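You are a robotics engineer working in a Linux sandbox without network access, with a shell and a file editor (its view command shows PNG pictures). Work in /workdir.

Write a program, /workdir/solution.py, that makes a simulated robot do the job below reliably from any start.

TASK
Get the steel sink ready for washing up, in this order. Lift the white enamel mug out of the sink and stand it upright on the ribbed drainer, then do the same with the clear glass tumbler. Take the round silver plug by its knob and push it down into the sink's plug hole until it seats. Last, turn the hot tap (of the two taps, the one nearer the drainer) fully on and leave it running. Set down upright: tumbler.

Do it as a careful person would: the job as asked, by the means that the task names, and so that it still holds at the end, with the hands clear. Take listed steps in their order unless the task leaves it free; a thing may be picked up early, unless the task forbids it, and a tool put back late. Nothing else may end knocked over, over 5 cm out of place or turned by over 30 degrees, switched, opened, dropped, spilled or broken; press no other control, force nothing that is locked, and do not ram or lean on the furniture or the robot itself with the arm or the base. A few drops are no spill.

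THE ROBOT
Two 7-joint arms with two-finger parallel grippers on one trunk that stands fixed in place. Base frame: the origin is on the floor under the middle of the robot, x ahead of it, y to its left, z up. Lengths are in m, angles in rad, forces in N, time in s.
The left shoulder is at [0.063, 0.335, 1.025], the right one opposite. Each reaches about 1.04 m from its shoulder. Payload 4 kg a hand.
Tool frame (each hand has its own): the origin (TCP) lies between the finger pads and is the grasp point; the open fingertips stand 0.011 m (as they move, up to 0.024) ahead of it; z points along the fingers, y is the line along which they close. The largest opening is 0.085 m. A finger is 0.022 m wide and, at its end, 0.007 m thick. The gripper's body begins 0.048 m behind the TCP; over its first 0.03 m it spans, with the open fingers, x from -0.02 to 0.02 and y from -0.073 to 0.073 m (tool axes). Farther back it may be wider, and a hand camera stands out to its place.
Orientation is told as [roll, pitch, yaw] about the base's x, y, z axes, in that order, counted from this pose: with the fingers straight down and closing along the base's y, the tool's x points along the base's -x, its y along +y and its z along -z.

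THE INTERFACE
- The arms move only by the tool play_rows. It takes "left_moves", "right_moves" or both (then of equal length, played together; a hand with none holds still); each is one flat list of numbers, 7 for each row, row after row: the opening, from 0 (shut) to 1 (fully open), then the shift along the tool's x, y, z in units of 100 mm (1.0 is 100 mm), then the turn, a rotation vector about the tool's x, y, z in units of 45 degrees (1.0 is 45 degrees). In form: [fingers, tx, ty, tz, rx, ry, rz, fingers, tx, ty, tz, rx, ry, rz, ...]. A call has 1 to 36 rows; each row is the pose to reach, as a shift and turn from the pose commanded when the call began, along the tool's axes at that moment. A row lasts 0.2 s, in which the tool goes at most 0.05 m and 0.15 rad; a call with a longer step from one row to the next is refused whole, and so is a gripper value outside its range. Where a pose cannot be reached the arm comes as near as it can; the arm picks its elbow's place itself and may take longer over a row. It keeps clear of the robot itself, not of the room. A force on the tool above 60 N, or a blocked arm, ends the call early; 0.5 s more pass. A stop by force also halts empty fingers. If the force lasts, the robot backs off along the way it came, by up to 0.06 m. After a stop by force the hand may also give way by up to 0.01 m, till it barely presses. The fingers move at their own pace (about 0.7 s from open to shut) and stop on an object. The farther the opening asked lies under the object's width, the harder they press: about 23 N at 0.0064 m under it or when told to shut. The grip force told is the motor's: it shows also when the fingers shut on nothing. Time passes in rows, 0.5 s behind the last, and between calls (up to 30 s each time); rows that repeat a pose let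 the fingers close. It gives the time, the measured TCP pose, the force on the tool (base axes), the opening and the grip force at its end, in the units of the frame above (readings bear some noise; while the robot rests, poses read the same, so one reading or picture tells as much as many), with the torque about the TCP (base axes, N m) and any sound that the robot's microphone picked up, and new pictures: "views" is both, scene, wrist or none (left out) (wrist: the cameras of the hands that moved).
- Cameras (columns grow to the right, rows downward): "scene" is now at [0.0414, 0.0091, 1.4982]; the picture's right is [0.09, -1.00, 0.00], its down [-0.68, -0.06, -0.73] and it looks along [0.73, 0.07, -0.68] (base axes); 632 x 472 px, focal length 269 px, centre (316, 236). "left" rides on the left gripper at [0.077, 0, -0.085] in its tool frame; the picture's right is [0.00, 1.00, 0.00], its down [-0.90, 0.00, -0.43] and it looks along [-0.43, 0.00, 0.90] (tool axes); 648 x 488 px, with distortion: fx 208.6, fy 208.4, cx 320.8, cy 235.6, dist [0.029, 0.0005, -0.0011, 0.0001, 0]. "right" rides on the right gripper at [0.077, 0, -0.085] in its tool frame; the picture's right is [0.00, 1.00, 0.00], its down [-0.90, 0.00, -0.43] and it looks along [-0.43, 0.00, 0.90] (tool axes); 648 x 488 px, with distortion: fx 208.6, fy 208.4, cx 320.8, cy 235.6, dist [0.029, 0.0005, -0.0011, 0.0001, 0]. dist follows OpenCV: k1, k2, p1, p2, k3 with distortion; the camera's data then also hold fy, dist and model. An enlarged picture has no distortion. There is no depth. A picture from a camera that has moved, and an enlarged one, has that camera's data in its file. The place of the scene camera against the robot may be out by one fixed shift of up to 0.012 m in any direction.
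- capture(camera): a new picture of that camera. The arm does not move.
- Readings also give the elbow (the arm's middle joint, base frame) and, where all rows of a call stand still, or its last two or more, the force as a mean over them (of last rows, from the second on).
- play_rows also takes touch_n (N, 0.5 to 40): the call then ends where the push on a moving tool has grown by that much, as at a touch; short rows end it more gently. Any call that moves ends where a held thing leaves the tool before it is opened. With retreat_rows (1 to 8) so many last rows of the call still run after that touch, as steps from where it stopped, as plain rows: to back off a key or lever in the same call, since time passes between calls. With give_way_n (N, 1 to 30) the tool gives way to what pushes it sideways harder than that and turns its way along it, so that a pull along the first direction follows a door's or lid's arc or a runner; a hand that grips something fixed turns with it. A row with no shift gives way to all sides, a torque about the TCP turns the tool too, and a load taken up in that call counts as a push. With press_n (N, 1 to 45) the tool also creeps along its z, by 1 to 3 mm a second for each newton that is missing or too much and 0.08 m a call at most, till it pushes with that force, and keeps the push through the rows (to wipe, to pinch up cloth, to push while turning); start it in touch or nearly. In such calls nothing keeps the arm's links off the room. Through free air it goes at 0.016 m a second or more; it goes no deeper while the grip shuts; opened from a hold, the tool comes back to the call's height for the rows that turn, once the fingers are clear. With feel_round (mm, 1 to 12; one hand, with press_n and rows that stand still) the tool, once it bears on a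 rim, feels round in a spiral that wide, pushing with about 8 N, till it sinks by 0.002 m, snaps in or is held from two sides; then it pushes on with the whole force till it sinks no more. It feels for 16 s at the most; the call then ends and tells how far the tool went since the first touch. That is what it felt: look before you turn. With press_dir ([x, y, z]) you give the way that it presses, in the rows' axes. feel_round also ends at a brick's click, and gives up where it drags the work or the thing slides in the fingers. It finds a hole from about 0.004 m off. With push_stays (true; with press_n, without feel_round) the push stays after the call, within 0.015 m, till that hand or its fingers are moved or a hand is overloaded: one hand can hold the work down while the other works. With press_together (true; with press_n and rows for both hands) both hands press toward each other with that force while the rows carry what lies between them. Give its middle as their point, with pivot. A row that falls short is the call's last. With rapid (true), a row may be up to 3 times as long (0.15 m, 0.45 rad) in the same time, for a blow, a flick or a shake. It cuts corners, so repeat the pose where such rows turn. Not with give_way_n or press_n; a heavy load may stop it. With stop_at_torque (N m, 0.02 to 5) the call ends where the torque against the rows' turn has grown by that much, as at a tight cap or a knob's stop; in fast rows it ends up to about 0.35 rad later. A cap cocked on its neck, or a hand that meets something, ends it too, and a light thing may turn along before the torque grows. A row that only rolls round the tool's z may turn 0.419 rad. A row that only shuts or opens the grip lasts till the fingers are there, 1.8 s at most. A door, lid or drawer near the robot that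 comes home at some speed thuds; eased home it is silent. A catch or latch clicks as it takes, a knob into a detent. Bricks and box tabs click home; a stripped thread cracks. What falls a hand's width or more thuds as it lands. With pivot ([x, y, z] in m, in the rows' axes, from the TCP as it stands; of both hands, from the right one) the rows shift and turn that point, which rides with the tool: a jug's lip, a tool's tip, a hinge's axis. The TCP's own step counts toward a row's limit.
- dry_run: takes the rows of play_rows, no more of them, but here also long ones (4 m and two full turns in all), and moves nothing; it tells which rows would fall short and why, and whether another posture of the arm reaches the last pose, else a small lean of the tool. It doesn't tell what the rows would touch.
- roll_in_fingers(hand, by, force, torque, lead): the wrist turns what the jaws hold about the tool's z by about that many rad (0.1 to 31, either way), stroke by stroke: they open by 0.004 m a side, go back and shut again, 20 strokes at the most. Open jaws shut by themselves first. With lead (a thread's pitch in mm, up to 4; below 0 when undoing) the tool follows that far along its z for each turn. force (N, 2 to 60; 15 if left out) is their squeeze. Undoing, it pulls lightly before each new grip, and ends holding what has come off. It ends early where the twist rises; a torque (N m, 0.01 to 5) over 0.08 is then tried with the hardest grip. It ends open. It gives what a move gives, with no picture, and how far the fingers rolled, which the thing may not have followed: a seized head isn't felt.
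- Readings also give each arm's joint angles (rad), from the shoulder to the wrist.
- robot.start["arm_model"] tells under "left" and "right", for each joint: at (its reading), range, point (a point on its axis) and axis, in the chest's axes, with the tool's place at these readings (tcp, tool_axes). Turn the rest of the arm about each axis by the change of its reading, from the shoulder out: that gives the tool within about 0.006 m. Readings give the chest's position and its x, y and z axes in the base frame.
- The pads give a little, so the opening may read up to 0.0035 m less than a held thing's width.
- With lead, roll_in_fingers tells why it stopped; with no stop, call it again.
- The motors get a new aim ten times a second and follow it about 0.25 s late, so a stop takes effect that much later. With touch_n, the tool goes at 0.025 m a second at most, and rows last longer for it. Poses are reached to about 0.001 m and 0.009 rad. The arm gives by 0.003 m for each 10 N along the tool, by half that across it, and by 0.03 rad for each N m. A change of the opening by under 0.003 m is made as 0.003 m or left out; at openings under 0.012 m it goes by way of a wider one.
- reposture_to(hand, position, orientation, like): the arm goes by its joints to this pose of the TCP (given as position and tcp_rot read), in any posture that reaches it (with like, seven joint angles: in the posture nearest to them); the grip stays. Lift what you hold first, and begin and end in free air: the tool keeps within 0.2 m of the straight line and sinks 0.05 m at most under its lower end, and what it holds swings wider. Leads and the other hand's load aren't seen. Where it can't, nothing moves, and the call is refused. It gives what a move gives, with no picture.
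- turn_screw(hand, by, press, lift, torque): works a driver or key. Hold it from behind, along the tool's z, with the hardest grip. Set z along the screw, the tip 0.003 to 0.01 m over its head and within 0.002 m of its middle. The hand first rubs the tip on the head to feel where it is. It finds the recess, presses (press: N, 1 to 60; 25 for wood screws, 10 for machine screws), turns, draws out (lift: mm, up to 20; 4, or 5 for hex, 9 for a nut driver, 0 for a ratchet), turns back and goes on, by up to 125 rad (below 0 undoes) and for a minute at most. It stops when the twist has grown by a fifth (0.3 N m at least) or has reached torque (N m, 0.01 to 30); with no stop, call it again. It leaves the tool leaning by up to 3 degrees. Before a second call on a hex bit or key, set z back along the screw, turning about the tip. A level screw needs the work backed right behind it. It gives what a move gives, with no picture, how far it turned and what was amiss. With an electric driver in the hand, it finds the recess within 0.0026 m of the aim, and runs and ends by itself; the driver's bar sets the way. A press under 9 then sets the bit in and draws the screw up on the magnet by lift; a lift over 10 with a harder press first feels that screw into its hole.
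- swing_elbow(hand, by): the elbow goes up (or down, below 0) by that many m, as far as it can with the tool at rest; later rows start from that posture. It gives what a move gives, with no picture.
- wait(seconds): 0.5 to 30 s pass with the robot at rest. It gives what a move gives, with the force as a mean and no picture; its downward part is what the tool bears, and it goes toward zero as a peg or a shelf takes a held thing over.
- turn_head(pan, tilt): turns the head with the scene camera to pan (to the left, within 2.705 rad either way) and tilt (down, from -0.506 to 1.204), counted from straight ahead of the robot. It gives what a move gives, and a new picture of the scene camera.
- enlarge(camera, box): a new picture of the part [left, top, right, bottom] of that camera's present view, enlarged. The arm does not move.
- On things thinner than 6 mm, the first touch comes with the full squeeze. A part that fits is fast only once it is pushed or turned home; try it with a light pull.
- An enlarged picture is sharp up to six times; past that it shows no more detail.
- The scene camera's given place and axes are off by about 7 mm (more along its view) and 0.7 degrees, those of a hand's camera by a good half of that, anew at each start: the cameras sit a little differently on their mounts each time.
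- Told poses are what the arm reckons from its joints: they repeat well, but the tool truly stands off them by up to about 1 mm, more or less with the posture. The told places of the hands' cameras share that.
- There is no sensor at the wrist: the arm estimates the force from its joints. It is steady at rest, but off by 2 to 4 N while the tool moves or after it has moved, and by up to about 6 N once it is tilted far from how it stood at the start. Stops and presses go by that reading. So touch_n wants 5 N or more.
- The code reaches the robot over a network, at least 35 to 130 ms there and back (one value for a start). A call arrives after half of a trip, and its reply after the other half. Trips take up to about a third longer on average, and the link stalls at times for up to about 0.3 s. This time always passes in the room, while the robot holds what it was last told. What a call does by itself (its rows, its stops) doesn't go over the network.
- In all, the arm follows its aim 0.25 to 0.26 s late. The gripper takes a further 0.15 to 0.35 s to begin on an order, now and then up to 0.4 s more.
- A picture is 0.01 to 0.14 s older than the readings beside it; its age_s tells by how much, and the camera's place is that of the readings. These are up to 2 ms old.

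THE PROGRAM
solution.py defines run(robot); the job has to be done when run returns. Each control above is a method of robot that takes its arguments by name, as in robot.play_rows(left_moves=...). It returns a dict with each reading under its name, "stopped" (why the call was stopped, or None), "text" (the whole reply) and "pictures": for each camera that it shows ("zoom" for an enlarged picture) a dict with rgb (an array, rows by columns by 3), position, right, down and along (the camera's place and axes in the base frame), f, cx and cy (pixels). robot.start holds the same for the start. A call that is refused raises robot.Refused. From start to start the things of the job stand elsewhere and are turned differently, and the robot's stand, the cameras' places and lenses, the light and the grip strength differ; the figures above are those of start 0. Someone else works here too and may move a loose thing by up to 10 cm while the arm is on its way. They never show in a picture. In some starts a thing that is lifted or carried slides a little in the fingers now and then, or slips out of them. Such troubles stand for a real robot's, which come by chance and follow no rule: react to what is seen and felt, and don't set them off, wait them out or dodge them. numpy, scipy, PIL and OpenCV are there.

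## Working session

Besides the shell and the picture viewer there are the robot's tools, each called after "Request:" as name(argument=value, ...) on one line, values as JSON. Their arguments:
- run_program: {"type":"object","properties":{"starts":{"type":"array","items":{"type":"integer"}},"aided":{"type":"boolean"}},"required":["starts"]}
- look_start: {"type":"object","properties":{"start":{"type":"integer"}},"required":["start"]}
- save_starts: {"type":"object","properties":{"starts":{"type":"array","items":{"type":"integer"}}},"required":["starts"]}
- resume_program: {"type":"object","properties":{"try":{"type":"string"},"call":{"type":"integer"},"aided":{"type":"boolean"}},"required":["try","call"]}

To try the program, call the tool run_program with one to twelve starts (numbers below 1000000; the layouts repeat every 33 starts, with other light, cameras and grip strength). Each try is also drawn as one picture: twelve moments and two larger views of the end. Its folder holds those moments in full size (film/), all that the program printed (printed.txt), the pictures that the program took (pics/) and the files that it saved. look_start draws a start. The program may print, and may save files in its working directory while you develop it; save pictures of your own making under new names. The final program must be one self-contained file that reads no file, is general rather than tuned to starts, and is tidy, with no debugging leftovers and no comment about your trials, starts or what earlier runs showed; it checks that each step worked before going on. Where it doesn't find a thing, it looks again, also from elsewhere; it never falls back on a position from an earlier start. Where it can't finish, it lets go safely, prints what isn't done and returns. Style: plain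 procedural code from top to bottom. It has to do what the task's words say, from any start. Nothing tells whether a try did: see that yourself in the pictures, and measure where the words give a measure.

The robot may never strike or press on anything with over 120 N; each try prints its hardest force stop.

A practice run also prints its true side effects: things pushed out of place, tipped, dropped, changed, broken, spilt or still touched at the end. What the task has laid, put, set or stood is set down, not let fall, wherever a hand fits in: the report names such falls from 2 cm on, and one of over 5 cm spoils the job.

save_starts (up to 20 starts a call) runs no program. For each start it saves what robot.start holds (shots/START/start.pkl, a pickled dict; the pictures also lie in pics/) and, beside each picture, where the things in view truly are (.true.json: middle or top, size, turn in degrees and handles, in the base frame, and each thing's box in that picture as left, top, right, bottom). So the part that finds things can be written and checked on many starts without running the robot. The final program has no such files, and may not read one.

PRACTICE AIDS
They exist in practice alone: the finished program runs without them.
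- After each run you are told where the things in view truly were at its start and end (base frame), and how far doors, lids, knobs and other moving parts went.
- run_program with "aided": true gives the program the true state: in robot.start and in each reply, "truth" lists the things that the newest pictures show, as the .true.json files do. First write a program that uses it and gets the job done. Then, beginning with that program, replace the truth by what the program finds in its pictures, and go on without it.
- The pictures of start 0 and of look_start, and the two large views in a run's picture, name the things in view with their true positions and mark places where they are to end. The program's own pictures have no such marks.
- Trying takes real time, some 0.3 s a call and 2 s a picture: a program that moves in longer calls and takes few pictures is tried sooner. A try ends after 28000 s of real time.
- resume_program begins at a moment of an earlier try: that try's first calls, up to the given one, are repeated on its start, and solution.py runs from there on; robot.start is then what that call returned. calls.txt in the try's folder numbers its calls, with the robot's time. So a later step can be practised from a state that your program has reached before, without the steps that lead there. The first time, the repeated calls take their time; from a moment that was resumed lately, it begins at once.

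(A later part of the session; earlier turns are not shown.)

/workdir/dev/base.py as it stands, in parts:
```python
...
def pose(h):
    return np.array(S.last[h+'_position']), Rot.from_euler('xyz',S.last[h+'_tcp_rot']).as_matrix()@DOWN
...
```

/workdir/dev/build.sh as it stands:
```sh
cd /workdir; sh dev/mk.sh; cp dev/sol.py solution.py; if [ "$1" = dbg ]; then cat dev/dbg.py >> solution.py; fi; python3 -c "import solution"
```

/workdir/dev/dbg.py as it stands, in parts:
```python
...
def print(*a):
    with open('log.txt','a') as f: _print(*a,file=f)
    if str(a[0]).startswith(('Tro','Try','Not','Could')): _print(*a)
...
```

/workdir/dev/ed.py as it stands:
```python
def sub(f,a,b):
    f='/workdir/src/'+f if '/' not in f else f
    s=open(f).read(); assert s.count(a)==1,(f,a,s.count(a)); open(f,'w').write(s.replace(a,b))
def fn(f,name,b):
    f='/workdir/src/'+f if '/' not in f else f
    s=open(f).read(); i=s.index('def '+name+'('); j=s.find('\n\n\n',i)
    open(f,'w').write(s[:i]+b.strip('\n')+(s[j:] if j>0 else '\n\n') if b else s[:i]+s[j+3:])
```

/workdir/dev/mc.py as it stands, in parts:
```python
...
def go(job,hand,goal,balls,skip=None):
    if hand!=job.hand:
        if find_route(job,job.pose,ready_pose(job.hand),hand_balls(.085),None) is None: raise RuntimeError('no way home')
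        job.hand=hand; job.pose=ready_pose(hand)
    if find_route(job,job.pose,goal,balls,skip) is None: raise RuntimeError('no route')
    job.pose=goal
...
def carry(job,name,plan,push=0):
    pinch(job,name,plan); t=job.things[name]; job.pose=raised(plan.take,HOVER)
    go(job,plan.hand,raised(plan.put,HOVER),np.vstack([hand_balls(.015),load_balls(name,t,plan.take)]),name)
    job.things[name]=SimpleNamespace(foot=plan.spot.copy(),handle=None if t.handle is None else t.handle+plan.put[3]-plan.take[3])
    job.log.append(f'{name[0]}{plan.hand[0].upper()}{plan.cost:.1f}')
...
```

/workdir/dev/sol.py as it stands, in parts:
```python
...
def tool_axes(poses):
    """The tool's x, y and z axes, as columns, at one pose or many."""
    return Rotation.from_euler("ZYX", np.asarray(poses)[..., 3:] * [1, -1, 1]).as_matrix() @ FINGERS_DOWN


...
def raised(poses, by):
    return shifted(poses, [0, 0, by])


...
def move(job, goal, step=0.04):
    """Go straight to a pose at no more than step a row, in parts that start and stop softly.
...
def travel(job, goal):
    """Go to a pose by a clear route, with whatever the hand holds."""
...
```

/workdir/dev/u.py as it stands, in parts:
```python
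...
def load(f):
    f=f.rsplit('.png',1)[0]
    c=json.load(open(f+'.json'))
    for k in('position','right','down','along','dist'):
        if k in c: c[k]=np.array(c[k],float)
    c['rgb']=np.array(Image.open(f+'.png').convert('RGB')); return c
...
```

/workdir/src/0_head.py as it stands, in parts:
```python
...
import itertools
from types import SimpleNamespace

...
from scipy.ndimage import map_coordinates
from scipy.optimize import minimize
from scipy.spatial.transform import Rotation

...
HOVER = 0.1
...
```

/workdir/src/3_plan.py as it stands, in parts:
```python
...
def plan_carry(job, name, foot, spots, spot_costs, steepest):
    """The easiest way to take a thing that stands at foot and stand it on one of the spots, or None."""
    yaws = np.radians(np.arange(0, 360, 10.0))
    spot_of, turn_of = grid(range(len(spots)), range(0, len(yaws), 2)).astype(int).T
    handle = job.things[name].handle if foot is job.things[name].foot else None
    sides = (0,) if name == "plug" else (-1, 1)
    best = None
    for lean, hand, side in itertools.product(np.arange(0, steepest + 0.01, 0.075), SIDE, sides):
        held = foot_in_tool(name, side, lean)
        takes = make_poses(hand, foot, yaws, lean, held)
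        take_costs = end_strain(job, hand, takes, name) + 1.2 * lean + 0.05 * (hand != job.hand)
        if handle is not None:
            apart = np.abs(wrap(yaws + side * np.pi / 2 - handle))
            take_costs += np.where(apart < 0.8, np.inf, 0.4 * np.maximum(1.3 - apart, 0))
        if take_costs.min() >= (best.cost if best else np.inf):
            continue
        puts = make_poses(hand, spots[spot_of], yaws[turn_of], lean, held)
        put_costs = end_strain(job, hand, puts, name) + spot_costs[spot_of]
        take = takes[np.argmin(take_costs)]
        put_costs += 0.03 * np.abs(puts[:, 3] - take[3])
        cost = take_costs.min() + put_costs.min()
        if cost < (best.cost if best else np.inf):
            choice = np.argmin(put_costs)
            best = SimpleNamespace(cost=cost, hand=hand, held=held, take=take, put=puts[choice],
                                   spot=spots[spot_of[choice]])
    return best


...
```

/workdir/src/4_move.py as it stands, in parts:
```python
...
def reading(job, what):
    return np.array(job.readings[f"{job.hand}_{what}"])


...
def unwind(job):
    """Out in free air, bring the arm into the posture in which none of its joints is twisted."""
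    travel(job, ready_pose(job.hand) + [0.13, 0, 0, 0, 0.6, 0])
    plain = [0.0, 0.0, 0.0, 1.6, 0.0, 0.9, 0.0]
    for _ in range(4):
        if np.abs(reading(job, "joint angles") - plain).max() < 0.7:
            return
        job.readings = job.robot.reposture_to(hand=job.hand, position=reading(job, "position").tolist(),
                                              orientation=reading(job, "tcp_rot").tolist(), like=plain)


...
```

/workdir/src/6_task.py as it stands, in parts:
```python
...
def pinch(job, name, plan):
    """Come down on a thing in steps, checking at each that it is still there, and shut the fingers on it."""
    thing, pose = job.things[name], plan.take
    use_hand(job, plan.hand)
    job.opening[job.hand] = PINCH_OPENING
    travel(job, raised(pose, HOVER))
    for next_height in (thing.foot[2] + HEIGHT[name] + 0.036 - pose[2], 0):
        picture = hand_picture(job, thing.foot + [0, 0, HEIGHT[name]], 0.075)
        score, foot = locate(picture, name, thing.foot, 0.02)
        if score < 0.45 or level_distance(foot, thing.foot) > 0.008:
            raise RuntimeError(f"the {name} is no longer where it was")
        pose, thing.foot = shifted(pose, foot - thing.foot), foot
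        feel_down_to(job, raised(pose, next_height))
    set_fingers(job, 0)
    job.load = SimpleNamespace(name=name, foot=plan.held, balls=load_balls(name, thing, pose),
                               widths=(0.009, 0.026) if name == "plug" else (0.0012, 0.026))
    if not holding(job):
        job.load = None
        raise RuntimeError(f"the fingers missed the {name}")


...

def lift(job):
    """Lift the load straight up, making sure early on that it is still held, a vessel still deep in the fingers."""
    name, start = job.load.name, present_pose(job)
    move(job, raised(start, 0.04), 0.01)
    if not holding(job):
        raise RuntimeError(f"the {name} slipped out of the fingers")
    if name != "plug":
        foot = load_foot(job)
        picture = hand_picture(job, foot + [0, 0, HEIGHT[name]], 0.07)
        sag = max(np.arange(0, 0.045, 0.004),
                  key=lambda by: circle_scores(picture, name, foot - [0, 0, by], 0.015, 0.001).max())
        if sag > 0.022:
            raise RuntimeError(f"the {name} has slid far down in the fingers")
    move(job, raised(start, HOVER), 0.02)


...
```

Request:
run_program(starts=[22,14,21,32,26], aided=true)

```text
start 22: the program ran to its end; ended at 474 s after 249 calls; force stops 0; side effects: none; picture: runs/035_start22/film.png
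truly, at the start (base frame, m): enamel mug middle [0.662, -0.135, 0.657], turned 111.0 degrees; catering sink drainer top [0.725, 0.395, 0.895], turned -90.0 degrees; tumbler middle [0.829, -0.203, 0.663], turned 170.0 degrees; plug middle [0.772, 0.207, 0.908], turned 174.0 degrees; catering sink plug hole top [0.73, -0.178, 0.617], turned -90.0 degrees; hot tap head middle [0.99, -0.088, 1.073], turned to 0.0 degrees (shut 0.0, open 85.0)
truly, at the end (base frame, m): enamel mug middle [0.707, 0.391, 0.935], turned 169.0 degrees; tumbler middle [0.676, 0.183, 0.941], turned -124.0 degrees; plug middle [0.729, -0.177, 0.63], turned 143.0 degrees; catering sink plug hole top [0.73, -0.178, 0.617], turned -90.0 degrees; hot tap head middle [0.99, -0.088, 1.073], turned to 85.0 degrees (shut 0.0, open 85.0)
truly, parts that move: hot tap head turns from 0 (shut) to 85 (open) degrees: 0 at the start, 0 to 85 on the way, 85 at the end; cold tap head turns from 0 (shut) to 85 (open) degrees: 0 at the start, 0 to 0 on the way, 0 at the end
Try: shove tumbler [ 0.1  -0.03  0.62] 0.75
Try: crowd with tumbler True
Trouble: the tumbler is no longer where it was.
Try: crowd with tumbler True

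start 14: the program ran to its end; ended at 733 s after 401 calls; force stops 0; side effects: none; picture: runs/035_start14/film.png
truly, at the start (base frame, m): enamel mug middle [0.6, -0.251, 0.657], turned -106.0 degrees; catering sink drainer top [0.725, 0.296, 0.895], turned -90.0 degrees; tumbler middle [0.88, -0.48, 0.663], turned -65.0 degrees; plug middle [0.556, 0.066, 0.908], turned 15.0 degrees; catering sink plug hole top [0.73, -0.277, 0.617], turned -90.0 degrees; hot tap head middle [0.99, -0.187, 1.073], turned to 0.0 degrees (shut 0.0, open 85.0)
truly, at the end (base frame, m): enamel mug middle [0.764, 0.284, 0.935], turned -69.0 degrees; catering sink drainer top [0.725, 0.296, 0.895], turned -90.0 degrees; tumbler middle [0.456, 0.053, 0.946], turned -42.0 degrees; plug middle [0.73, -0.276, 0.63], turned -6.0 degrees; catering sink plug hole top [0.73, -0.277, 0.617], turned -90.0 degrees; hot tap head middle [0.99, -0.187, 1.073], turned to 0.0 degrees (shut 0.0, open 85.0)
truly, parts that move: hot tap head turns from 0 (shut) to 85 (open) degrees: 0 at the start, 0 to 0 on the way, 0 at the end; cold tap head turns from 0 (shut) to 85 (open) degrees: 0 at the start, 0 to 0 on the way, 0 at the end
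Try: shove tumbler [ 0.15 -0.2   0.62] 0.89
Try: crowd with tumbler True
Trouble: the tumbler is not to be seen standing anywhere.
Trouble: the tumbler is not to be seen standing anywhere.
Trouble: the tumbler is not to be seen standing anywhere.
Trouble: the tumbler is not to be seen standing anywhere.
Trouble: the tumbler is not to be seen standing anywhere.
Trouble: the tumbler is not to be seen standing anywhere.
Trouble: the tumbler is not to be seen standing anywhere.
Trouble: the tumbler is not to be seen standing anywhere.
Trouble: the tumbler is not to be seen standing anywhere.
Trouble: the tumbler is not to be seen standing anywhere.
Not done: see that mug and tumbler still stand on the drainer; turn the hot tap fully on

start 21: the program ran to its end; ended at 591 s after 312 calls; force stops 0; side effects: none; picture: runs/035_start21/film.png
truly, at the start (base frame, m): enamel mug middle [0.726, -0.146, 0.657], turned 144.0 degrees; catering sink drainer top [0.725, 0.345, 0.895], turned -90.0 degrees; tumbler middle [0.85, -0.34, 0.663], turned 163.0 degrees; plug middle [0.547, 0.317, 0.908], turned 135.0 degrees; catering sink plug hole top [0.73, -0.228, 0.617], turned -90.0 degrees; hot tap head middle [0.99, -0.138, 1.073], turned to 0.0 degrees (shut 0.0, open 85.0)
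truly, at the end (base frame, m): enamel mug middle [0.789, 0.313, 0.935], turned 160.0 degrees; catering sink drainer top [0.725, 0.345, 0.895], turned -90.0 degrees; tumbler middle [0.602, 0.303, 0.941], turned -160.0 degrees; plug middle [0.729, -0.229, 0.63], turned 97.0 degrees; catering sink plug hole top [0.73, -0.228, 0.617], turned -90.0 degrees; hot tap head middle [0.99, -0.138, 1.073], turned to 85.0 degrees (shut 0.0, open 85.0)
truly, parts that move: hot tap head turns from 0 (shut) to 85 (open) degrees: 0 at the start, 0 to 85 on the way, 85 at the end; cold tap head turns from 0 (shut) to 85 (open) degrees: 0 at the start, 0 to 0 on the way, 0 at the end
Try: shove tumbler [ 0.11 -0.11  0.62] 0.85
Try: shove tumbler [ 0.15 -0.13  0.62] 0.88
Try: crowd with tumbler True
Trouble: the tumbler has slid far down in the fingers.
Try: crowd with tumbler True
Trouble: the plug is no longer where it was.

start 32: the program ran to its end; ended at 540 s after 271 calls; force stops 0; side effects: none; picture: runs/035_start32/film.png
truly, at the start (base frame, m): enamel mug middle [0.638, -0.092, 0.657], turned -114.0 degrees; catering sink drainer top [0.725, 0.345, 0.895], turned -90.0 degrees; tumbler middle [0.86, -0.389, 0.663], turned -29.0 degrees; plug middle [0.776, 0.21, 0.908], turned 163.0 degrees; catering sink plug hole top [0.73, -0.228, 0.617], turned -90.0 degrees; hot tap head middle [0.99, -0.138, 1.073], turned to 0.0 degrees (shut 0.0, open 85.0)
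truly, at the end (base frame, m): enamel mug middle [0.639, 0.373, 0.935], turned -109.0 degrees; catering sink drainer top [0.725, 0.345, 0.895], turned -90.0 degrees; tumbler middle [0.678, 0.183, 0.941], turned -79.0 degrees; plug middle [0.73, -0.228, 0.631], turned 158.0 degrees; catering sink plug hole top [0.73, -0.228, 0.617], turned -90.0 degrees; hot tap head middle [0.99, -0.138, 1.073], turned to 85.0 degrees (shut 0.0, open 85.0); glasswasher start button middle [0.482, 0.88, 1.061], slid to -0.0 (shut 0.0, open 0.002)
truly, parts that move: hot tap head turns from 0 (shut) to 85 (open) degrees: 0 at the start, 0 to 85 on the way, 85 at the end; glasswasher start button slides from 0 (shut) to 2 (open) mm: -0 at the start, -0 to -0 on the way, -0 at the end; cold tap head turns from 0 (shut) to 85 (open) degrees: 0 at the start, 0 to 0 on the way, 0 at the end
Try: shove tumbler [ 0.13 -0.16  0.62] 0.75
Try: shove tumbler [ 0.15 -0.19  0.62] 0.91
Trouble: stopped in row 7 (right hand): the held thing left the tool; the commanded pose is now the measured one.
Try: crowd with tumbler True

start 26: the program ran to its end; ended at 429 s after 228 calls; force stops 0; side effects: none; picture: runs/035_start26/film.png
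truly, at the start (base frame, m): enamel mug middle [0.597, -0.048, 0.657], turned 116.0 degrees; catering sink drainer top [0.725, 0.445, 0.895], turned -90.0 degrees; tumbler middle [0.82, -0.355, 0.663], turned -114.0 degrees; plug middle [0.739, 0.226, 0.908], turned -65.0 degrees; catering sink plug hole top [0.73, -0.128, 0.617], turned -90.0 degrees; hot tap head middle [0.99, -0.038, 1.073], turned to 0.0 degrees (shut 0.0, open 85.0)
truly, at the end (base frame, m): enamel mug middle [0.662, 0.445, 0.935], turned 155.0 degrees; catering sink drainer top [0.725, 0.445, 0.895], turned -90.0 degrees; tumbler middle [0.557, 0.284, 0.941], turned -64.0 degrees; plug middle [0.73, -0.128, 0.63], turned -54.0 degrees; catering sink plug hole top [0.73, -0.128, 0.617], turned -90.0 degrees; hot tap head middle [0.99, -0.038, 1.073], turned to 85.0 degrees (shut 0.0, open 85.0)
truly, parts that move: hot tap head turns from 0 (shut) to 85 (open) degrees: 0 at the start, 0 to 85 on the way, 85 at the end; cold tap head turns from 0 (shut) to 85 (open) degrees: 0 at the start, 0 to 0 on the way, 0 at the end
Try: shove tumbler [ 0.09 -0.23  0.62] 0.89
Try: crowd with tumbler True
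Trouble: the tumbler is no longer where it was.
Try: crowd with tumbler True
```

```bash
cd /workdir; for d in runs/03[345]_*; do echo $d $(grep -c leant $d/log.txt) swing=$(grep -c swing $d/log.txt) repost=$(grep -c reposture $d/log.txt); done; cat runs/03[2345]_*/log.txt | grep use_hand | python3 -c "
import sys,re,numpy as np
q=np.array([eval(re.search(r'\[.*\]',l)[0]) for l in sys.stdin]); print(len(q),q.min(0),q.max(0),(abs(q[:,2])>1.2).sum(),(abs(q[:,4])>2).sum())"; cat runs/03[245]_*/log.txt | grep "! call" | sed -E 's/[0-9.]+/N/g' | cut -c1-200 | sort | uniq -c | sort -rn | head -20; python3 -m pyflakes dev/sol.py 2>&1 | head
```

```text
runs/033_start22 0 swing=2 repost=0
runs/033_start24 0 swing=2 repost=1
runs/033_start30 0 swing=1 repost=0
runs/033_start31 0 swing=1 repost=0
runs/034_start22 0 swing=0 repost=0
runs/034_start26 0 swing=1 repost=1
runs/034_start32 0 swing=0 repost=0
runs/035_start14 0 swing=2 repost=1
runs/035_start21 0 swing=0 repost=0
runs/035_start22 0 swing=2 repost=0
runs/035_start26 0 swing=2 repost=1
runs/035_start32 0 swing=1 repost=0
778 [-1.06 -0.3  -0.61  0.44 -0.57 -0.99 -1.47] [1.18 1.4  0.92 2.24 0.88 1.87 1.42] 0 0
      5   ! call N ['stopped in row N (right hand): the held thing left the tool; the commanded pose is now the measured one']
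python3.13: No module named pyflakes
```

```bash
cd /workdir && for r in 033_start24 034_start26 035_start14 035_start26; do grep -B4 -A3 reposture runs/$r/log.txt | cut -c1-200; echo; done
```

```text
  21 match_sink pic#None [0.6887 0.1253 0.902 ] 1.1 0.008 arr(81,) -> (0.7458, [ 0.7404 -0.2223  0.0404]) 
  swing 10 1.8 left by 0.043 got 0.038 tcp moved 0.0008 [ 0.42    0.4195  1.1999  0.2476  0.094  -0.002 ] el 1.44 [-0.2  1.7  0.2] 
  reposture 13 [0.026, -0.044, 0.159, 1.646, 0.106, 0.834, -0.159]
  39 camera_shift pic#18 [0.6417 0.2443 1.0604] arr(3, 3) 0.0852 -> (0.459, [ 0.0031  0.0037 -0.0022]) 
  44 match_sink pic#21 [0.7096 0.0467 0.902 ] 0.75 0.003 arr(33,) -> (0.5354, [ 0.7329 -0.2259 -0.0033]) 
  use_hand left left q [0.75, 0.34, 0.04, 0.98, 0.29, 1.49, -0.72]

  21 match_sink pic#None [0.6782 0.1732 0.902 ] 1.1 0.008 arr(81,) -> (0.6977, [ 0.7273 -0.1272  0.0057]) 
  swing 10 1.9 left by 0.039 got 0.035 tcp moved 0.0003 [0.4215 0.4213 1.2005 0.2586 0.101  0.002 ] el 1.44 [-0.2  1.7  0.2] 
  reposture 13 [-0.021, -0.042, 0.113, 1.637, 0.101, 0.846, -0.15]
  37 camera_shift pic#17 [0.6449 0.3134 1.0604] arr(3, 3) 0.0853 -> (0.4556, [-0.0002 -0.0047  0.0069]) 
  40 match_sink pic#19 [0.7058 0.1427 0.902 ] 0.75 0.003 arr(33,) -> (0.5493, [ 0.7261 -0.1269 -0.0031]) 
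  use_hand left left q [0.51, 0.17, -0.02, 1.22, 0.23, 1.37, -0.52]

  22 match_sink pic#None [0.6817 0.1589 0.902 ] 1.1 0.008 arr(81,) -> (0.7352, [ 0.7351 -0.2852  0.0196]) 
  reposture 12 [-0.045, -0.035, 0.098, 1.635, 0.094, 0.848, -0.15]
  42 camera_shift pic#18 [0.5856 0.1823 1.0601] arr(3, 3) 0.0851 -> (0.4293, [ 0.0011 -0.0032 -0.003 ]) 
  47 match_sink pic#22 [ 0.7098 -0.0157  0.902 ] 0.75 0.003 arr(33,) -> (0.5671, [ 0.7331 -0.2761  0.0065]) 
  use_hand right left q [0.63, 0.36, -0.2, 0.96, 0.38, 1.49, -0.75]

  21 match_sink pic#None [0.6782 0.1732 0.902 ] 1.1 0.008 arr(81,) -> (0.6961, [ 0.7273 -0.1192  0.0057]) 
  swing 10 1.9 left by 0.038 got 0.034 tcp moved 0.0004 [0.4209 0.4219 1.1997 0.2526 0.099  0.    ] el 1.44 [-0.2  1.7  0.2] 
  reposture 13 [-0.051, -0.038, 0.084, 1.637, 0.101, 0.846, -0.148]
  37 camera_shift pic#17 [0.6451 0.3197 1.06  ] arr(3, 3) 0.0853 -> (0.438, [ 0.     -0.0035  0.0065]) 
  40 match_sink pic#19 [0.7058 0.1507 0.902 ] 0.75 0.003 arr(33,) -> (0.5761, [ 0.7288 -0.1278  0.0057]) 
  use_hand left left q [0.46, 0.15, -0.04, 1.24, 0.22, 1.35, -0.51]
```

```bash
cd /workdir && python3 - <<'E'
import sys; sys.path.insert(0,'dev')
from ed import *
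sub('4_move.py','''        job.readings = job.robot.reposture_to(hand=job.hand, position=reading(job, "position").tolist(),
                                              orientation=reading(job, "tcp_rot").tolist(), like=plain)
''','''        with suppress(job.robot.Refused):
            job.readings = job.robot.reposture_to(hand=job.hand, position=reading(job, "position").tolist(),
                                                  orientation=reading(job, "tcp_rot").tolist(), like=plain)
''')
sub('0_head.py','from types import','from contextlib import suppress\nfrom types import')
E
sh dev/build.sh; python3 - <<'E'
import ast,collections
src=open('/workdir/solution.py').read(); t=ast.parse(src)
loads=collections.Counter(n.id for n in ast.walk(t) if isinstance(n,ast.Name) and isinstance(n.ctx,ast.Load))
for n in t.body:
    names=[]
    if isinstance(n,(ast.Import,ast.ImportFrom)): names=[a.asname or a.name for a in n.names]
    elif isinstance(n,ast.FunctionDef): names=[n.name]
    elif isinstance(n,ast.Assign): names=[x.id for x in ast.walk(n) if isinstance(x,ast.Name) and isinstance(x.ctx,ast.Store)]
    for x in names:
        if not loads[x]: print('unused',x)
    if isinstance(n,ast.FunctionDef):
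        l={x.id for x in ast.walk(n) if isinstance(x,ast.Name) and isinstance(x.ctx,ast.Load)}
        s={x.id for x in ast.walk(n) if isinstance(x,ast.Name) and isinstance(x.ctx,ast.Store)}|{a.arg for a in n.args.args}
        if s-l-{'_'}: print(n.name,s-l-{'_'})
print(len(src.splitlines()),max(map(len,src.splitlines())))
E
grep -n "\.spot\b" solution.py; grep -B3 "left the tool" runs/032_start21[136]/log.txt | grep -v "!" | cut -c1-170 | head -30
```

```text
unused minimize
unused run
1260 120
runs/032_start211/log.txt-  209 feel_toward [0.5125 0.0975 0.93   0.6981 0.     0.    ] 7 0.005 -> False at [ 0.5128  0.0975  0.9297  0.6966  0.002  -0.005 ] F [-0.4  1.7
runs/032_start211/log.txt-  211 set_fingers 0 -> None at [ 0.5124  0.098   0.9306  0.6966 -0.     -0.005 ] F [ 0.8  0.5 -1.1] w 0.0205 el 1.303 q [ 0.   1.4 -0.1]
runs/032_start211/log.txt-    carry 110 213 [0.5123, 0.0979, 0.9705] 0.0205 41.0
runs/032_start211/log.txt-    carry 111 214 [0.5331, 0.0151, 0.9915] 0.0 33.3
runs/032_start211/log.txt:Trouble: stopped in row 5 (right hand): the held thing left the tool; the commanded pose is now the measured one.
--
runs/032_start213/log.txt-  244 locate pic#131 plug [0.5993 0.1858 0.895 ] 0.02 -> (0.9189, [0.5993 0.1863 0.895 ]) 
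runs/032_start213/log.txt-  246 feel_toward [0.597  0.1844 0.9306 0.6981 0.3    0.    ] 7 0.005 -> False at [ 0.597   0.1848  0.9308  0.6976  0.307  -0.002 ] F [1.4 0.1 1
runs/032_start213/log.txt-  247 set_fingers 0 -> None at [ 0.5971  0.1846  0.9309  0.6976  0.307  -0.002 ] F [1.1 0.1 1.1] w 0.0207 el 1.267 q [-0.4  1.1  0.1]
runs/032_start213/log.txt-    carry 134 249 [0.5975, 0.1848, 0.9624] 0.0 17.6
runs/032_start213/log.txt:Trouble: stopped in row 6 (right hand): the held thing left the tool; the commanded pose is now the measured one.
--
runs/032_start216/log.txt-  267 locate pic#136 plug [ 0.6049 -0.0751  0.617 ] 0.02 -> (0.9461, [ 0.6049 -0.0751  0.617 ]) 
runs/032_start216/log.txt-  269 feel_toward [ 0.6049 -0.0751  0.652   0.5236  0.      0.    ] 7 0.005 -> False at [ 0.6043 -0.0754  0.6515  0.5306  0.005   0.    ] F [-0.
runs/032_start216/log.txt-  271 set_fingers 0 -> None at [ 0.6049 -0.0753  0.652   0.5306  0.005   0.    ] F [-0.9  0.   1.6] w 0.02 el 1.1919 q [0.1 0.7 0.1]
runs/032_start216/log.txt-    carry 139 273 [0.6045, -0.0748, 0.6919] 0.0 23.3
runs/032_start216/log.txt:Trouble: stopped in row 7 (right hand): the held thing left the tool; the commanded pose is now the measured one.
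--
runs/032_start216/log.txt-  286 feel_toward [ 0.6059 -0.0759  0.652  -0.8727  0.      0.    ] 7 0.005 -> False at [ 0.6055 -0.0759  0.652  -0.8746  0.002   0.    ] F [1.3
runs/032_start216/log.txt-  288 set_fingers 0 -> None at [ 0.6056 -0.0757  0.6521 -0.8676 -0.002  -0.005 ] F [-0.5  0.5  0.6] w 0.0205 el 1.185 q [-0.3  0.8 -1.1]
runs/032_start216/log.txt-    carry 151 290 [0.6051, -0.0764, 0.692] 0.0205 29.0
runs/032_start216/log.txt-    carry 152 292 [0.675, -0.1592, 0.6919] 0.0 23.5
runs/032_start216/log.txt:Trouble: stopped in row 8 (right hand): the held thing left the tool; the commanded pose is now the measured one.
```

```bash
cd /workdir && python3 - <<'E'
import sys; sys.path.insert(0,'dev')
from ed import *
sub('0_head.py','from scipy.optimize import minimize\n','')
sub('3_plan.py','''            choice = np.argmin(put_costs)
            best = SimpleNamespace(cost=cost, hand=hand, held=held, take=take, put=puts[choice],
                                   spot=spots[spot_of[choice]])
''','''            best = SimpleNamespace(cost=cost, hand=hand, held=held, take=take, put=puts[np.argmin(put_costs)])
''')
sub('/workdir/dev/mc.py','plan.spot.copy()','plan.put[:3]+tool_axes(plan.put)@plan.held')
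f='6_task.py'
sub(f,'''def lift(job):''','''def carried_over(job, pose):
    """The pose straight over this one at which the load is carried; the plug stays low where nothing stands near."""
    near = [name for name, thing in job.things.items() if np.linalg.norm(thing.foot - pose[:3]) < 0.28]
    return raised(pose, 0.04 if {job.load.name, *near} == {"plug"} else HOVER)


def lift(job):''')
sub(f,'move(job, raised(start, HOVER), 0.02)','move(job, carried_over(job, start), 0.02)')
sub(f,'''    travel(job, raised(pose, HOVER))
    lower_onto''','''    travel(job, carried_over(job, pose))
    lower_onto''')
sub('/workdir/dev/mc.py','job.pose=raised(plan.take,HOVER)\n    go(job,plan.hand,raised(plan.put,HOVER),','job.load=SimpleNamespace(name=name); job.pose=carried_over(job,plan.take)\n    go(job,plan.hand,carried_over(job,plan.put),')
E
sh dev/build.sh dbg; awk 'length>120{print FILENAME": "FNR}' src/*.py; (python3 dev/mc.py "range(0,3)" "range(0,33,2)" > /tmp/mc1a.txt & python3 dev/mc.py "range(0,3)" "range(1,33,2)" > /tmp/mc1b.txt; wait); cat /tmp/mc1a.txt /tmp/mc1b.txt > /tmp/mc1.txt; grep -c ^ok /tmp/mc1.txt;  grep FAIL /tmp/mc1.txt | cut -c1-300
```

```text
99
```

Request:
run_program(starts=[295,221,222,223,224,225,226,227,228,230,231,232])

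```text
start 295: the program ran to its end; ended at 398 s after 231 calls; force stops 1, the hardest at 65 N; side effects: none; picture: runs/036_start295/film.png
truly, at the start (base frame, m): enamel mug middle [0.611, -0.462, 0.657], turned 42.0 degrees; catering sink drainer top [0.969, -0.127, 0.895], turned -135.0 degrees; tumbler middle [0.298, -0.555, 0.663], turned 96.0 degrees; plug middle [0.875, -0.054, 0.908], turned -80.0 degrees; catering sink plug hole top [0.568, -0.535, 0.617], turned -135.0 degrees; hot tap head middle [0.815, -0.656, 1.073], turned to 0.0 degrees (shut 0.0, open 85.0)
truly, at the end (base frame, m): enamel mug middle [0.859, -0.259, 0.935], turned 92.0 degrees; catering sink drainer top [0.969, -0.127, 0.895], turned -135.0 degrees; tumbler middle [0.743, -0.123, 0.941], turned -92.0 degrees; plug middle [0.565, -0.535, 0.63], turned -85.0 degrees; catering sink plug hole top [0.568, -0.535, 0.617], turned -135.0 degrees; hot tap head middle [0.815, -0.656, 1.073], turned to 85.0 degrees (shut 0.0, open 85.0)
truly, parts that move: hot tap head turns from 0 (shut) to 85 (open) degrees: 0 at the start, 0 to 85 on the way, 85 at the end; cold tap head turns from 0 (shut) to 85 (open) degrees: 0 at the start, 0 to 0 on the way, 0 at the end
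Trouble: stopped in row 13 (right hand): the force on the tool passed its limit at 65 N (the readings are from after the stop); the commanded pose is now the measured one.

start 221: the program ran to its end; ended at 402 s after 199 calls; force stops 0; side effects: none; picture: runs/036_start221/film.png
truly, at the start (base frame, m): enamel mug middle [0.828, -0.107, 0.657], turned 53.0 degrees; catering sink drainer top [0.725, 0.395, 0.895], turned -90.0 degrees; tumbler middle [0.696, -0.3, 0.663], turned 62.0 degrees; plug middle [0.647, 0.16, 0.908], turned -99.0 degrees; catering sink plug hole top [0.73, -0.178, 0.617], turned -90.0 degrees; hot tap head middle [0.99, -0.088, 1.073], turned to 0.0 degrees (shut 0.0, open 85.0)
truly, at the end (base frame, m): enamel mug middle [0.843, 0.396, 0.935], turned 90.0 degrees; catering sink drainer top [0.725, 0.395, 0.895], turned -90.0 degrees; tumbler middle [0.56, 0.317, 0.941], turned -180.0 degrees; plug middle [0.729, -0.177, 0.63], turned -108.0 degrees; catering sink plug hole top [0.73, -0.178, 0.617], turned -90.0 degrees; hot tap head middle [0.99, -0.088, 1.073], turned to 85.0 degrees (shut 0.0, open 85.0)
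truly, parts that move: hot tap head turns from 0 (shut) to 85 (open) degrees: 0 at the start, 0 to 85 on the way, 85 at the end; cold tap head turns from 0 (shut) to 85 (open) degrees: 0 at the start, 0 to 0 on the way, 0 at the end

start 222: the program ran to its end; ended at 438 s after 239 calls; force stops 0; side effects: none; picture: runs/036_start222/film.png
truly, at the start (base frame, m): enamel mug middle [0.829, -0.168, 0.657], turned -89.0 degrees; catering sink drainer top [0.725, 0.345, 0.895], turned -90.0 degrees; tumbler middle [0.511, -0.42, 0.663], turned 166.0 degrees; plug middle [0.759, 0.301, 0.908], turned 145.0 degrees; catering sink plug hole top [0.73, -0.228, 0.617], turned -90.0 degrees
truly, at the end (base frame, m): enamel mug middle [0.565, 0.306, 0.935], turned -32.0 degrees; catering sink drainer top [0.725, 0.345, 0.895], turned -90.0 degrees; tumbler middle [0.596, 0.193, 0.941], turned 44.0 degrees; plug middle [0.73, -0.228, 0.63], turned 103.0 degrees; catering sink plug hole top [0.73, -0.228, 0.617], turned -90.0 degrees; hot tap head middle [0.99, -0.138, 1.073], turned to 85.0 degrees (shut 0.0, open 85.0)
truly, parts that move: hot tap head turns from 0 (shut) to 85 (open) degrees: 0 at the start, 0 to 85 on the way, 85 at the end; cold tap head turns from 0 (shut) to 85 (open) degrees: 0 at the start, 0 to 0 on the way, 0 at the end
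Trouble: the mug is no longer where it was.
Trouble: stopped in row 5 (right hand): the held thing left the tool; the commanded pose is now the measured one.
Trouble: the tumbler has slid far down in the fingers.

start 223: the program ran to its end; ended at 381 s after 184 calls; force stops 0; side effects: none; picture: runs/036_start223/film.png
truly, at the start (base frame, m): enamel mug middle [0.737, -0.263, 0.657], turned 51.0 degrees; catering sink drainer top [0.725, 0.395, 0.895], turned -90.0 degrees; tumbler middle [0.568, -0.27, 0.663], turned -32.0 degrees; plug middle [0.736, 0.331, 0.908], turned 51.0 degrees; catering sink plug hole top [0.73, -0.178, 0.617], turned -90.0 degrees; hot tap head middle [0.99, -0.088, 1.073], turned to 0.0 degrees (shut 0.0, open 85.0)
truly, at the end (base frame, m): enamel mug middle [0.567, 0.242, 0.935], turned 90.0 degrees; catering sink drainer top [0.725, 0.395, 0.895], turned -90.0 degrees; tumbler middle [0.645, 0.519, 0.941], turned 45.0 degrees; plug middle [0.73, -0.176, 0.63], turned 12.0 degrees; catering sink plug hole top [0.73, -0.178, 0.617], turned -90.0 degrees; hot tap head middle [0.99, -0.088, 1.073], turned to 85.0 degrees (shut 0.0, open 85.0)
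truly, parts that move: hot tap head turns from 0 (shut) to 85 (open) degrees: 0 at the start, 0 to 85 on the way, 85 at the end; cold tap head turns from 0 (shut) to 85 (open) degrees: 0 at the start, 0 to 0 on the way, 0 at the end

start 224: the program ran to its end; ended at 323 s after 174 calls; force stops 0; side effects: none; picture: runs/036_start224/film.png
truly, at the start (base frame, m): enamel mug middle [0.597, -0.048, 0.657], turned 116.0 degrees; catering sink drainer top [0.725, 0.445, 0.895], turned -90.0 degrees; tumbler middle [0.82, -0.355, 0.663], turned -114.0 degrees; plug middle [0.739, 0.226, 0.908], turned -65.0 degrees; catering sink plug hole top [0.73, -0.128, 0.617], turned -90.0 degrees; hot tap head middle [0.99, -0.038, 1.073], turned to 0.0 degrees (shut 0.0, open 85.0)
truly, at the end (base frame, m): enamel mug middle [0.629, 0.445, 0.935], turned 154.0 degrees; tumbler middle [0.557, 0.284, 0.941], turned -32.0 degrees; plug middle [0.73, -0.127, 0.63], turned -145.0 degrees; catering sink plug hole top [0.73, -0.128, 0.617], turned -90.0 degrees; hot tap head middle [0.99, -0.038, 1.073], turned to 85.0 degrees (shut 0.0, open 85.0)
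truly, parts that move: hot tap head turns from 0 (shut) to 85 (open) degrees: 0 at the start, 0 to 85 on the way, 85 at the end; cold tap head turns from 0 (shut) to 85 (open) degrees: 0 at the start, 0 to 0 on the way, 0 at the end
Trouble: the plug is no longer where it was.

start 225: the program ran to its end; ended at 400 s after 194 calls; force stops 0; side effects: none; picture: runs/036_start225/film.png
truly, at the start (base frame, m): enamel mug middle [0.797, -0.369, 0.657], turned -104.0 degrees; catering sink drainer top [0.725, 0.295, 0.895], turned -90.0 degrees; tumbler middle [0.621, -0.474, 0.663], turned -122.0 degrees; plug middle [0.628, 0.131, 0.908], turned 173.0 degrees; catering sink plug hole top [0.73, -0.278, 0.617], turned -90.0 degrees; hot tap head middle [0.99, -0.188, 1.073], turned to 0.0 degrees (shut 0.0, open 85.0)
truly, at the end (base frame, m): enamel mug middle [0.562, 0.281, 0.935], turned -45.0 degrees; catering sink drainer top [0.725, 0.295, 0.895], turned -90.0 degrees; tumbler middle [0.679, 0.449, 0.941], turned -63.0 degrees; plug middle [0.729, -0.277, 0.63], turned 134.0 degrees; catering sink plug hole top [0.73, -0.278, 0.617], turned -90.0 degrees; hot tap head middle [0.99, -0.188, 1.073], turned to 85.0 degrees (shut 0.0, open 85.0)
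truly, parts that move: hot tap head turns from 0 (shut) to 85 (open) degrees: 0 at the start, 0 to 85 on the way, 85 at the end; cold tap head turns from 0 (shut) to 85 (open) degrees: 0 at the start, 0 to 0 on the way, 0 at the end

start 226: the program ran to its end; ended at 370 s after 189 calls; force stops 0; side effects: none; picture: runs/036_start226/film.png
truly, at the start (base frame, m): enamel mug middle [0.663, -0.048, 0.657], turned 25.0 degrees; catering sink drainer top [0.725, 0.345, 0.895], turned -90.0 degrees; tumbler middle [0.648, -0.446, 0.663], turned -10.0 degrees; plug middle [0.68, 0.286, 0.908], turned 65.0 degrees; catering sink plug hole top [0.73, -0.228, 0.617], turned -90.0 degrees; hot tap head middle [0.99, -0.138, 1.073], turned to 0.0 degrees (shut 0.0, open 85.0)
truly, at the end (base frame, m): enamel mug middle [0.606, 0.475, 0.935], turned 84.0 degrees; catering sink drainer top [0.725, 0.345, 0.895], turned -90.0 degrees; tumbler middle [0.56, 0.186, 0.941], turned 50.0 degrees; plug middle [0.729, -0.227, 0.63], turned 16.0 degrees; catering sink plug hole top [0.73, -0.228, 0.617], turned -90.0 degrees; hot tap head middle [0.99, -0.138, 1.073], turned to 85.0 degrees (shut 0.0, open 85.0)
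truly, parts that move: hot tap head turns from 0 (shut) to 85 (open) degrees: 0 at the start, 0 to 85 on the way, 85 at the end; cold tap head turns from 0 (shut) to 85 (open) degrees: 0 at the start, 0 to 0 on the way, 0 at the end
Trouble: the tumbler is no longer where it was.

start 227: the program ran to its end; ended at 362 s after 186 calls; force stops 0; side effects: none; picture: runs/036_start227/film.png
truly, at the start (base frame, m): enamel mug middle [0.522, -0.13, 0.657], turned 76.0 degrees; catering sink drainer top [0.725, 0.345, 0.895], turned -90.0 degrees; tumbler middle [0.678, -0.261, 0.663], turned 23.0 degrees; plug middle [0.681, 0.181, 0.908], turned 139.0 degrees; catering sink plug hole top [0.73, -0.228, 0.617], turned -90.0 degrees; hot tap head middle [0.99, -0.138, 1.073], turned to 0.0 degrees (shut 0.0, open 85.0)
truly, at the end (base frame, m): enamel mug middle [0.629, 0.389, 0.935], turned 168.0 degrees; catering sink drainer top [0.725, 0.345, 0.895], turned -90.0 degrees; tumbler middle [0.84, 0.312, 0.941], turned 58.0 degrees; plug middle [0.729, -0.229, 0.63], turned 97.0 degrees; catering sink plug hole top [0.73, -0.228, 0.617], turned -90.0 degrees; hot tap head middle [0.99, -0.138, 1.073], turned to 85.0 degrees (shut 0.0, open 85.0)
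truly, parts that move: hot tap head turns from 0 (shut) to 85 (open) degrees: 0 at the start, 0 to 85 on the way, 85 at the end; cold tap head turns from 0 (shut) to 85 (open) degrees: 0 at the start, 0 to 0 on the way, 0 at the end

start 228: the program ran to its end; ended at 352 s after 177 calls; force stops 0; side effects: none; picture: runs/036_start228/film.png
truly, at the start (base frame, m): enamel mug middle [0.545, -0.116, 0.657], turned 3.0 degrees; catering sink drainer top [0.725, 0.345, 0.895], turned -90.0 degrees; tumbler middle [0.695, -0.341, 0.663], turned -47.0 degrees; plug middle [0.799, 0.22, 0.908], turned 167.0 degrees; catering sink plug hole top [0.73, -0.228, 0.617], turned -90.0 degrees; hot tap head middle [0.99, -0.138, 1.073], turned to 0.0 degrees (shut 0.0, open 85.0)
truly, at the end (base frame, m): enamel mug middle [0.66, 0.351, 0.935], turned 34.0 degrees; catering sink drainer top [0.725, 0.345, 0.895], turned -90.0 degrees; tumbler middle [0.569, 0.178, 0.941], turned -27.0 degrees; plug middle [0.73, -0.228, 0.631], turned 159.0 degrees; catering sink plug hole top [0.73, -0.228, 0.617], turned -90.0 degrees; hot tap head middle [0.99, -0.138, 1.073], turned to 85.0 degrees (shut 0.0, open 85.0)
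truly, parts that move: hot tap head turns from 0 (shut) to 85 (open) degrees: 0 at the start, 0 to 85 on the way, 85 at the end; glasswasher start button slides from 0 (shut) to 2 (open) mm: -0 at the start, -0 to -0 on the way, -0 at the end; cold tap head turns from 0 (shut) to 85 (open) degrees: 0 at the start, 0 to 0 on the way, 0 at the end

start 230: the program ran to its end; ended at 432 s after 219 calls; force stops 0; side effects: none; picture: runs/036_start230/film.png
truly, at the start (base frame, m): enamel mug middle [0.638, -0.092, 0.657], turned -114.0 degrees; catering sink drainer top [0.725, 0.345, 0.895], turned -90.0 degrees; tumbler middle [0.86, -0.389, 0.663], turned -29.0 degrees; plug middle [0.776, 0.21, 0.908], turned 163.0 degrees; catering sink plug hole top [0.73, -0.228, 0.617], turned -90.0 degrees; hot tap head middle [0.99, -0.138, 1.073], turned to 0.0 degrees (shut 0.0, open 85.0)
truly, at the end (base frame, m): enamel mug middle [0.642, 0.331, 0.935], turned -80.0 degrees; catering sink drainer top [0.725, 0.345, 0.895], turned -90.0 degrees; tumbler middle [0.563, 0.178, 0.941], turned 31.0 degrees; plug middle [0.729, -0.227, 0.63], turned 140.0 degrees; catering sink plug hole top [0.73, -0.228, 0.617], turned -90.0 degrees; hot tap head middle [0.99, -0.138, 1.073], turned to 85.0 degrees (shut 0.0, open 85.0)
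truly, parts that move: hot tap head turns from 0 (shut) to 85 (open) degrees: 0 at the start, 0 to 85 on the way, 85 at the end; glasswasher start button slides from 0 (shut) to 2 (open) mm: -0 at the start, -0 to -0 on the way, -0 at the end; cold tap head turns from 0 (shut) to 85 (open) degrees: 0 at the start, 0 to 0 on the way, 0 at the end
Trouble: the mug is no longer where it was.
Trouble: stopped in row 7 (left hand): the held thing left the tool; the commanded pose is now the measured one.

start 231: the program ran to its end; ended at 422 s after 212 calls; force stops 0; side effects: none; picture: runs/036_start231/film.png
truly, at the start (base frame, m): enamel mug middle [0.789, -0.281, 0.657], turned -101.0 degrees; catering sink drainer top [0.725, 0.345, 0.895], turned -90.0 degrees; tumbler middle [0.586, -0.375, 0.663], turned -20.0 degrees; plug middle [0.668, 0.269, 0.908], turned -82.0 degrees; catering sink plug hole top [0.73, -0.228, 0.617], turned -90.0 degrees; hot tap head middle [0.99, -0.138, 1.073], turned to 0.0 degrees (shut 0.0, open 85.0)
truly, at the end (base frame, m): enamel mug middle [0.591, 0.463, 0.935], turned -160.0 degrees; catering sink drainer top [0.725, 0.345, 0.895], turned -90.0 degrees; tumbler middle [0.559, 0.194, 0.941], turned 95.0 degrees; plug middle [0.73, -0.227, 0.63], turned -124.0 degrees; catering sink plug hole top [0.73, -0.228, 0.617], turned -90.0 degrees; hot tap head middle [0.99, -0.138, 1.073], turned to 85.0 degrees (shut 0.0, open 85.0)
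truly, parts that move: hot tap head turns from 0 (shut) to 85 (open) degrees: 0 at the start, 0 to 85 on the way, 85 at the end; cold tap head turns from 0 (shut) to 85 (open) degrees: 0 at the start, 0 to 0 on the way, 0 at the end

start 232: the program ran to its end; ended at 348 s after 167 calls; force stops 0; side effects: none; picture: runs/036_start232/film.png
truly, at the start (base frame, m): enamel mug middle [0.843, -0.109, 0.657], turned -120.0 degrees; catering sink drainer top [0.725, 0.345, 0.895], turned -90.0 degrees; tumbler middle [0.671, -0.107, 0.663], turned 177.0 degrees; plug middle [0.536, 0.131, 0.908], turned 58.0 degrees; catering sink plug hole top [0.73, -0.228, 0.617], turned -90.0 degrees; hot tap head middle [0.99, -0.138, 1.073], turned to 0.0 degrees (shut 0.0, open 85.0)
truly, at the end (base frame, m): enamel mug middle [0.712, 0.174, 0.935], turned -95.0 degrees; catering sink drainer top [0.725, 0.345, 0.895], turned -90.0 degrees; tumbler middle [0.6, 0.346, 0.941], turned -173.0 degrees; plug middle [0.729, -0.228, 0.63], turned 38.0 degrees; catering sink plug hole top [0.73, -0.228, 0.617], turned -90.0 degrees; hot tap head middle [0.99, -0.138, 1.073], turned to 85.0 degrees (shut 0.0, open 85.0); glasswasher start button middle [0.482, 0.88, 1.061], slid to -0.0 (shut 0.0, open 0.002)
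truly, parts that move: hot tap head turns from 0 (shut) to 85 (open) degrees: 0 at the start, 0 to 85 on the way, 85 at the end; cold tap head turns from 0 (shut) to 85 (open) degrees: 0 at the start, 0 to 0 on the way, 0 at the end; glasswasher start button slides from 0 (shut) to 2 (open) mm: -0 at the start, -0 to -0 on the way, -0 at the end
```

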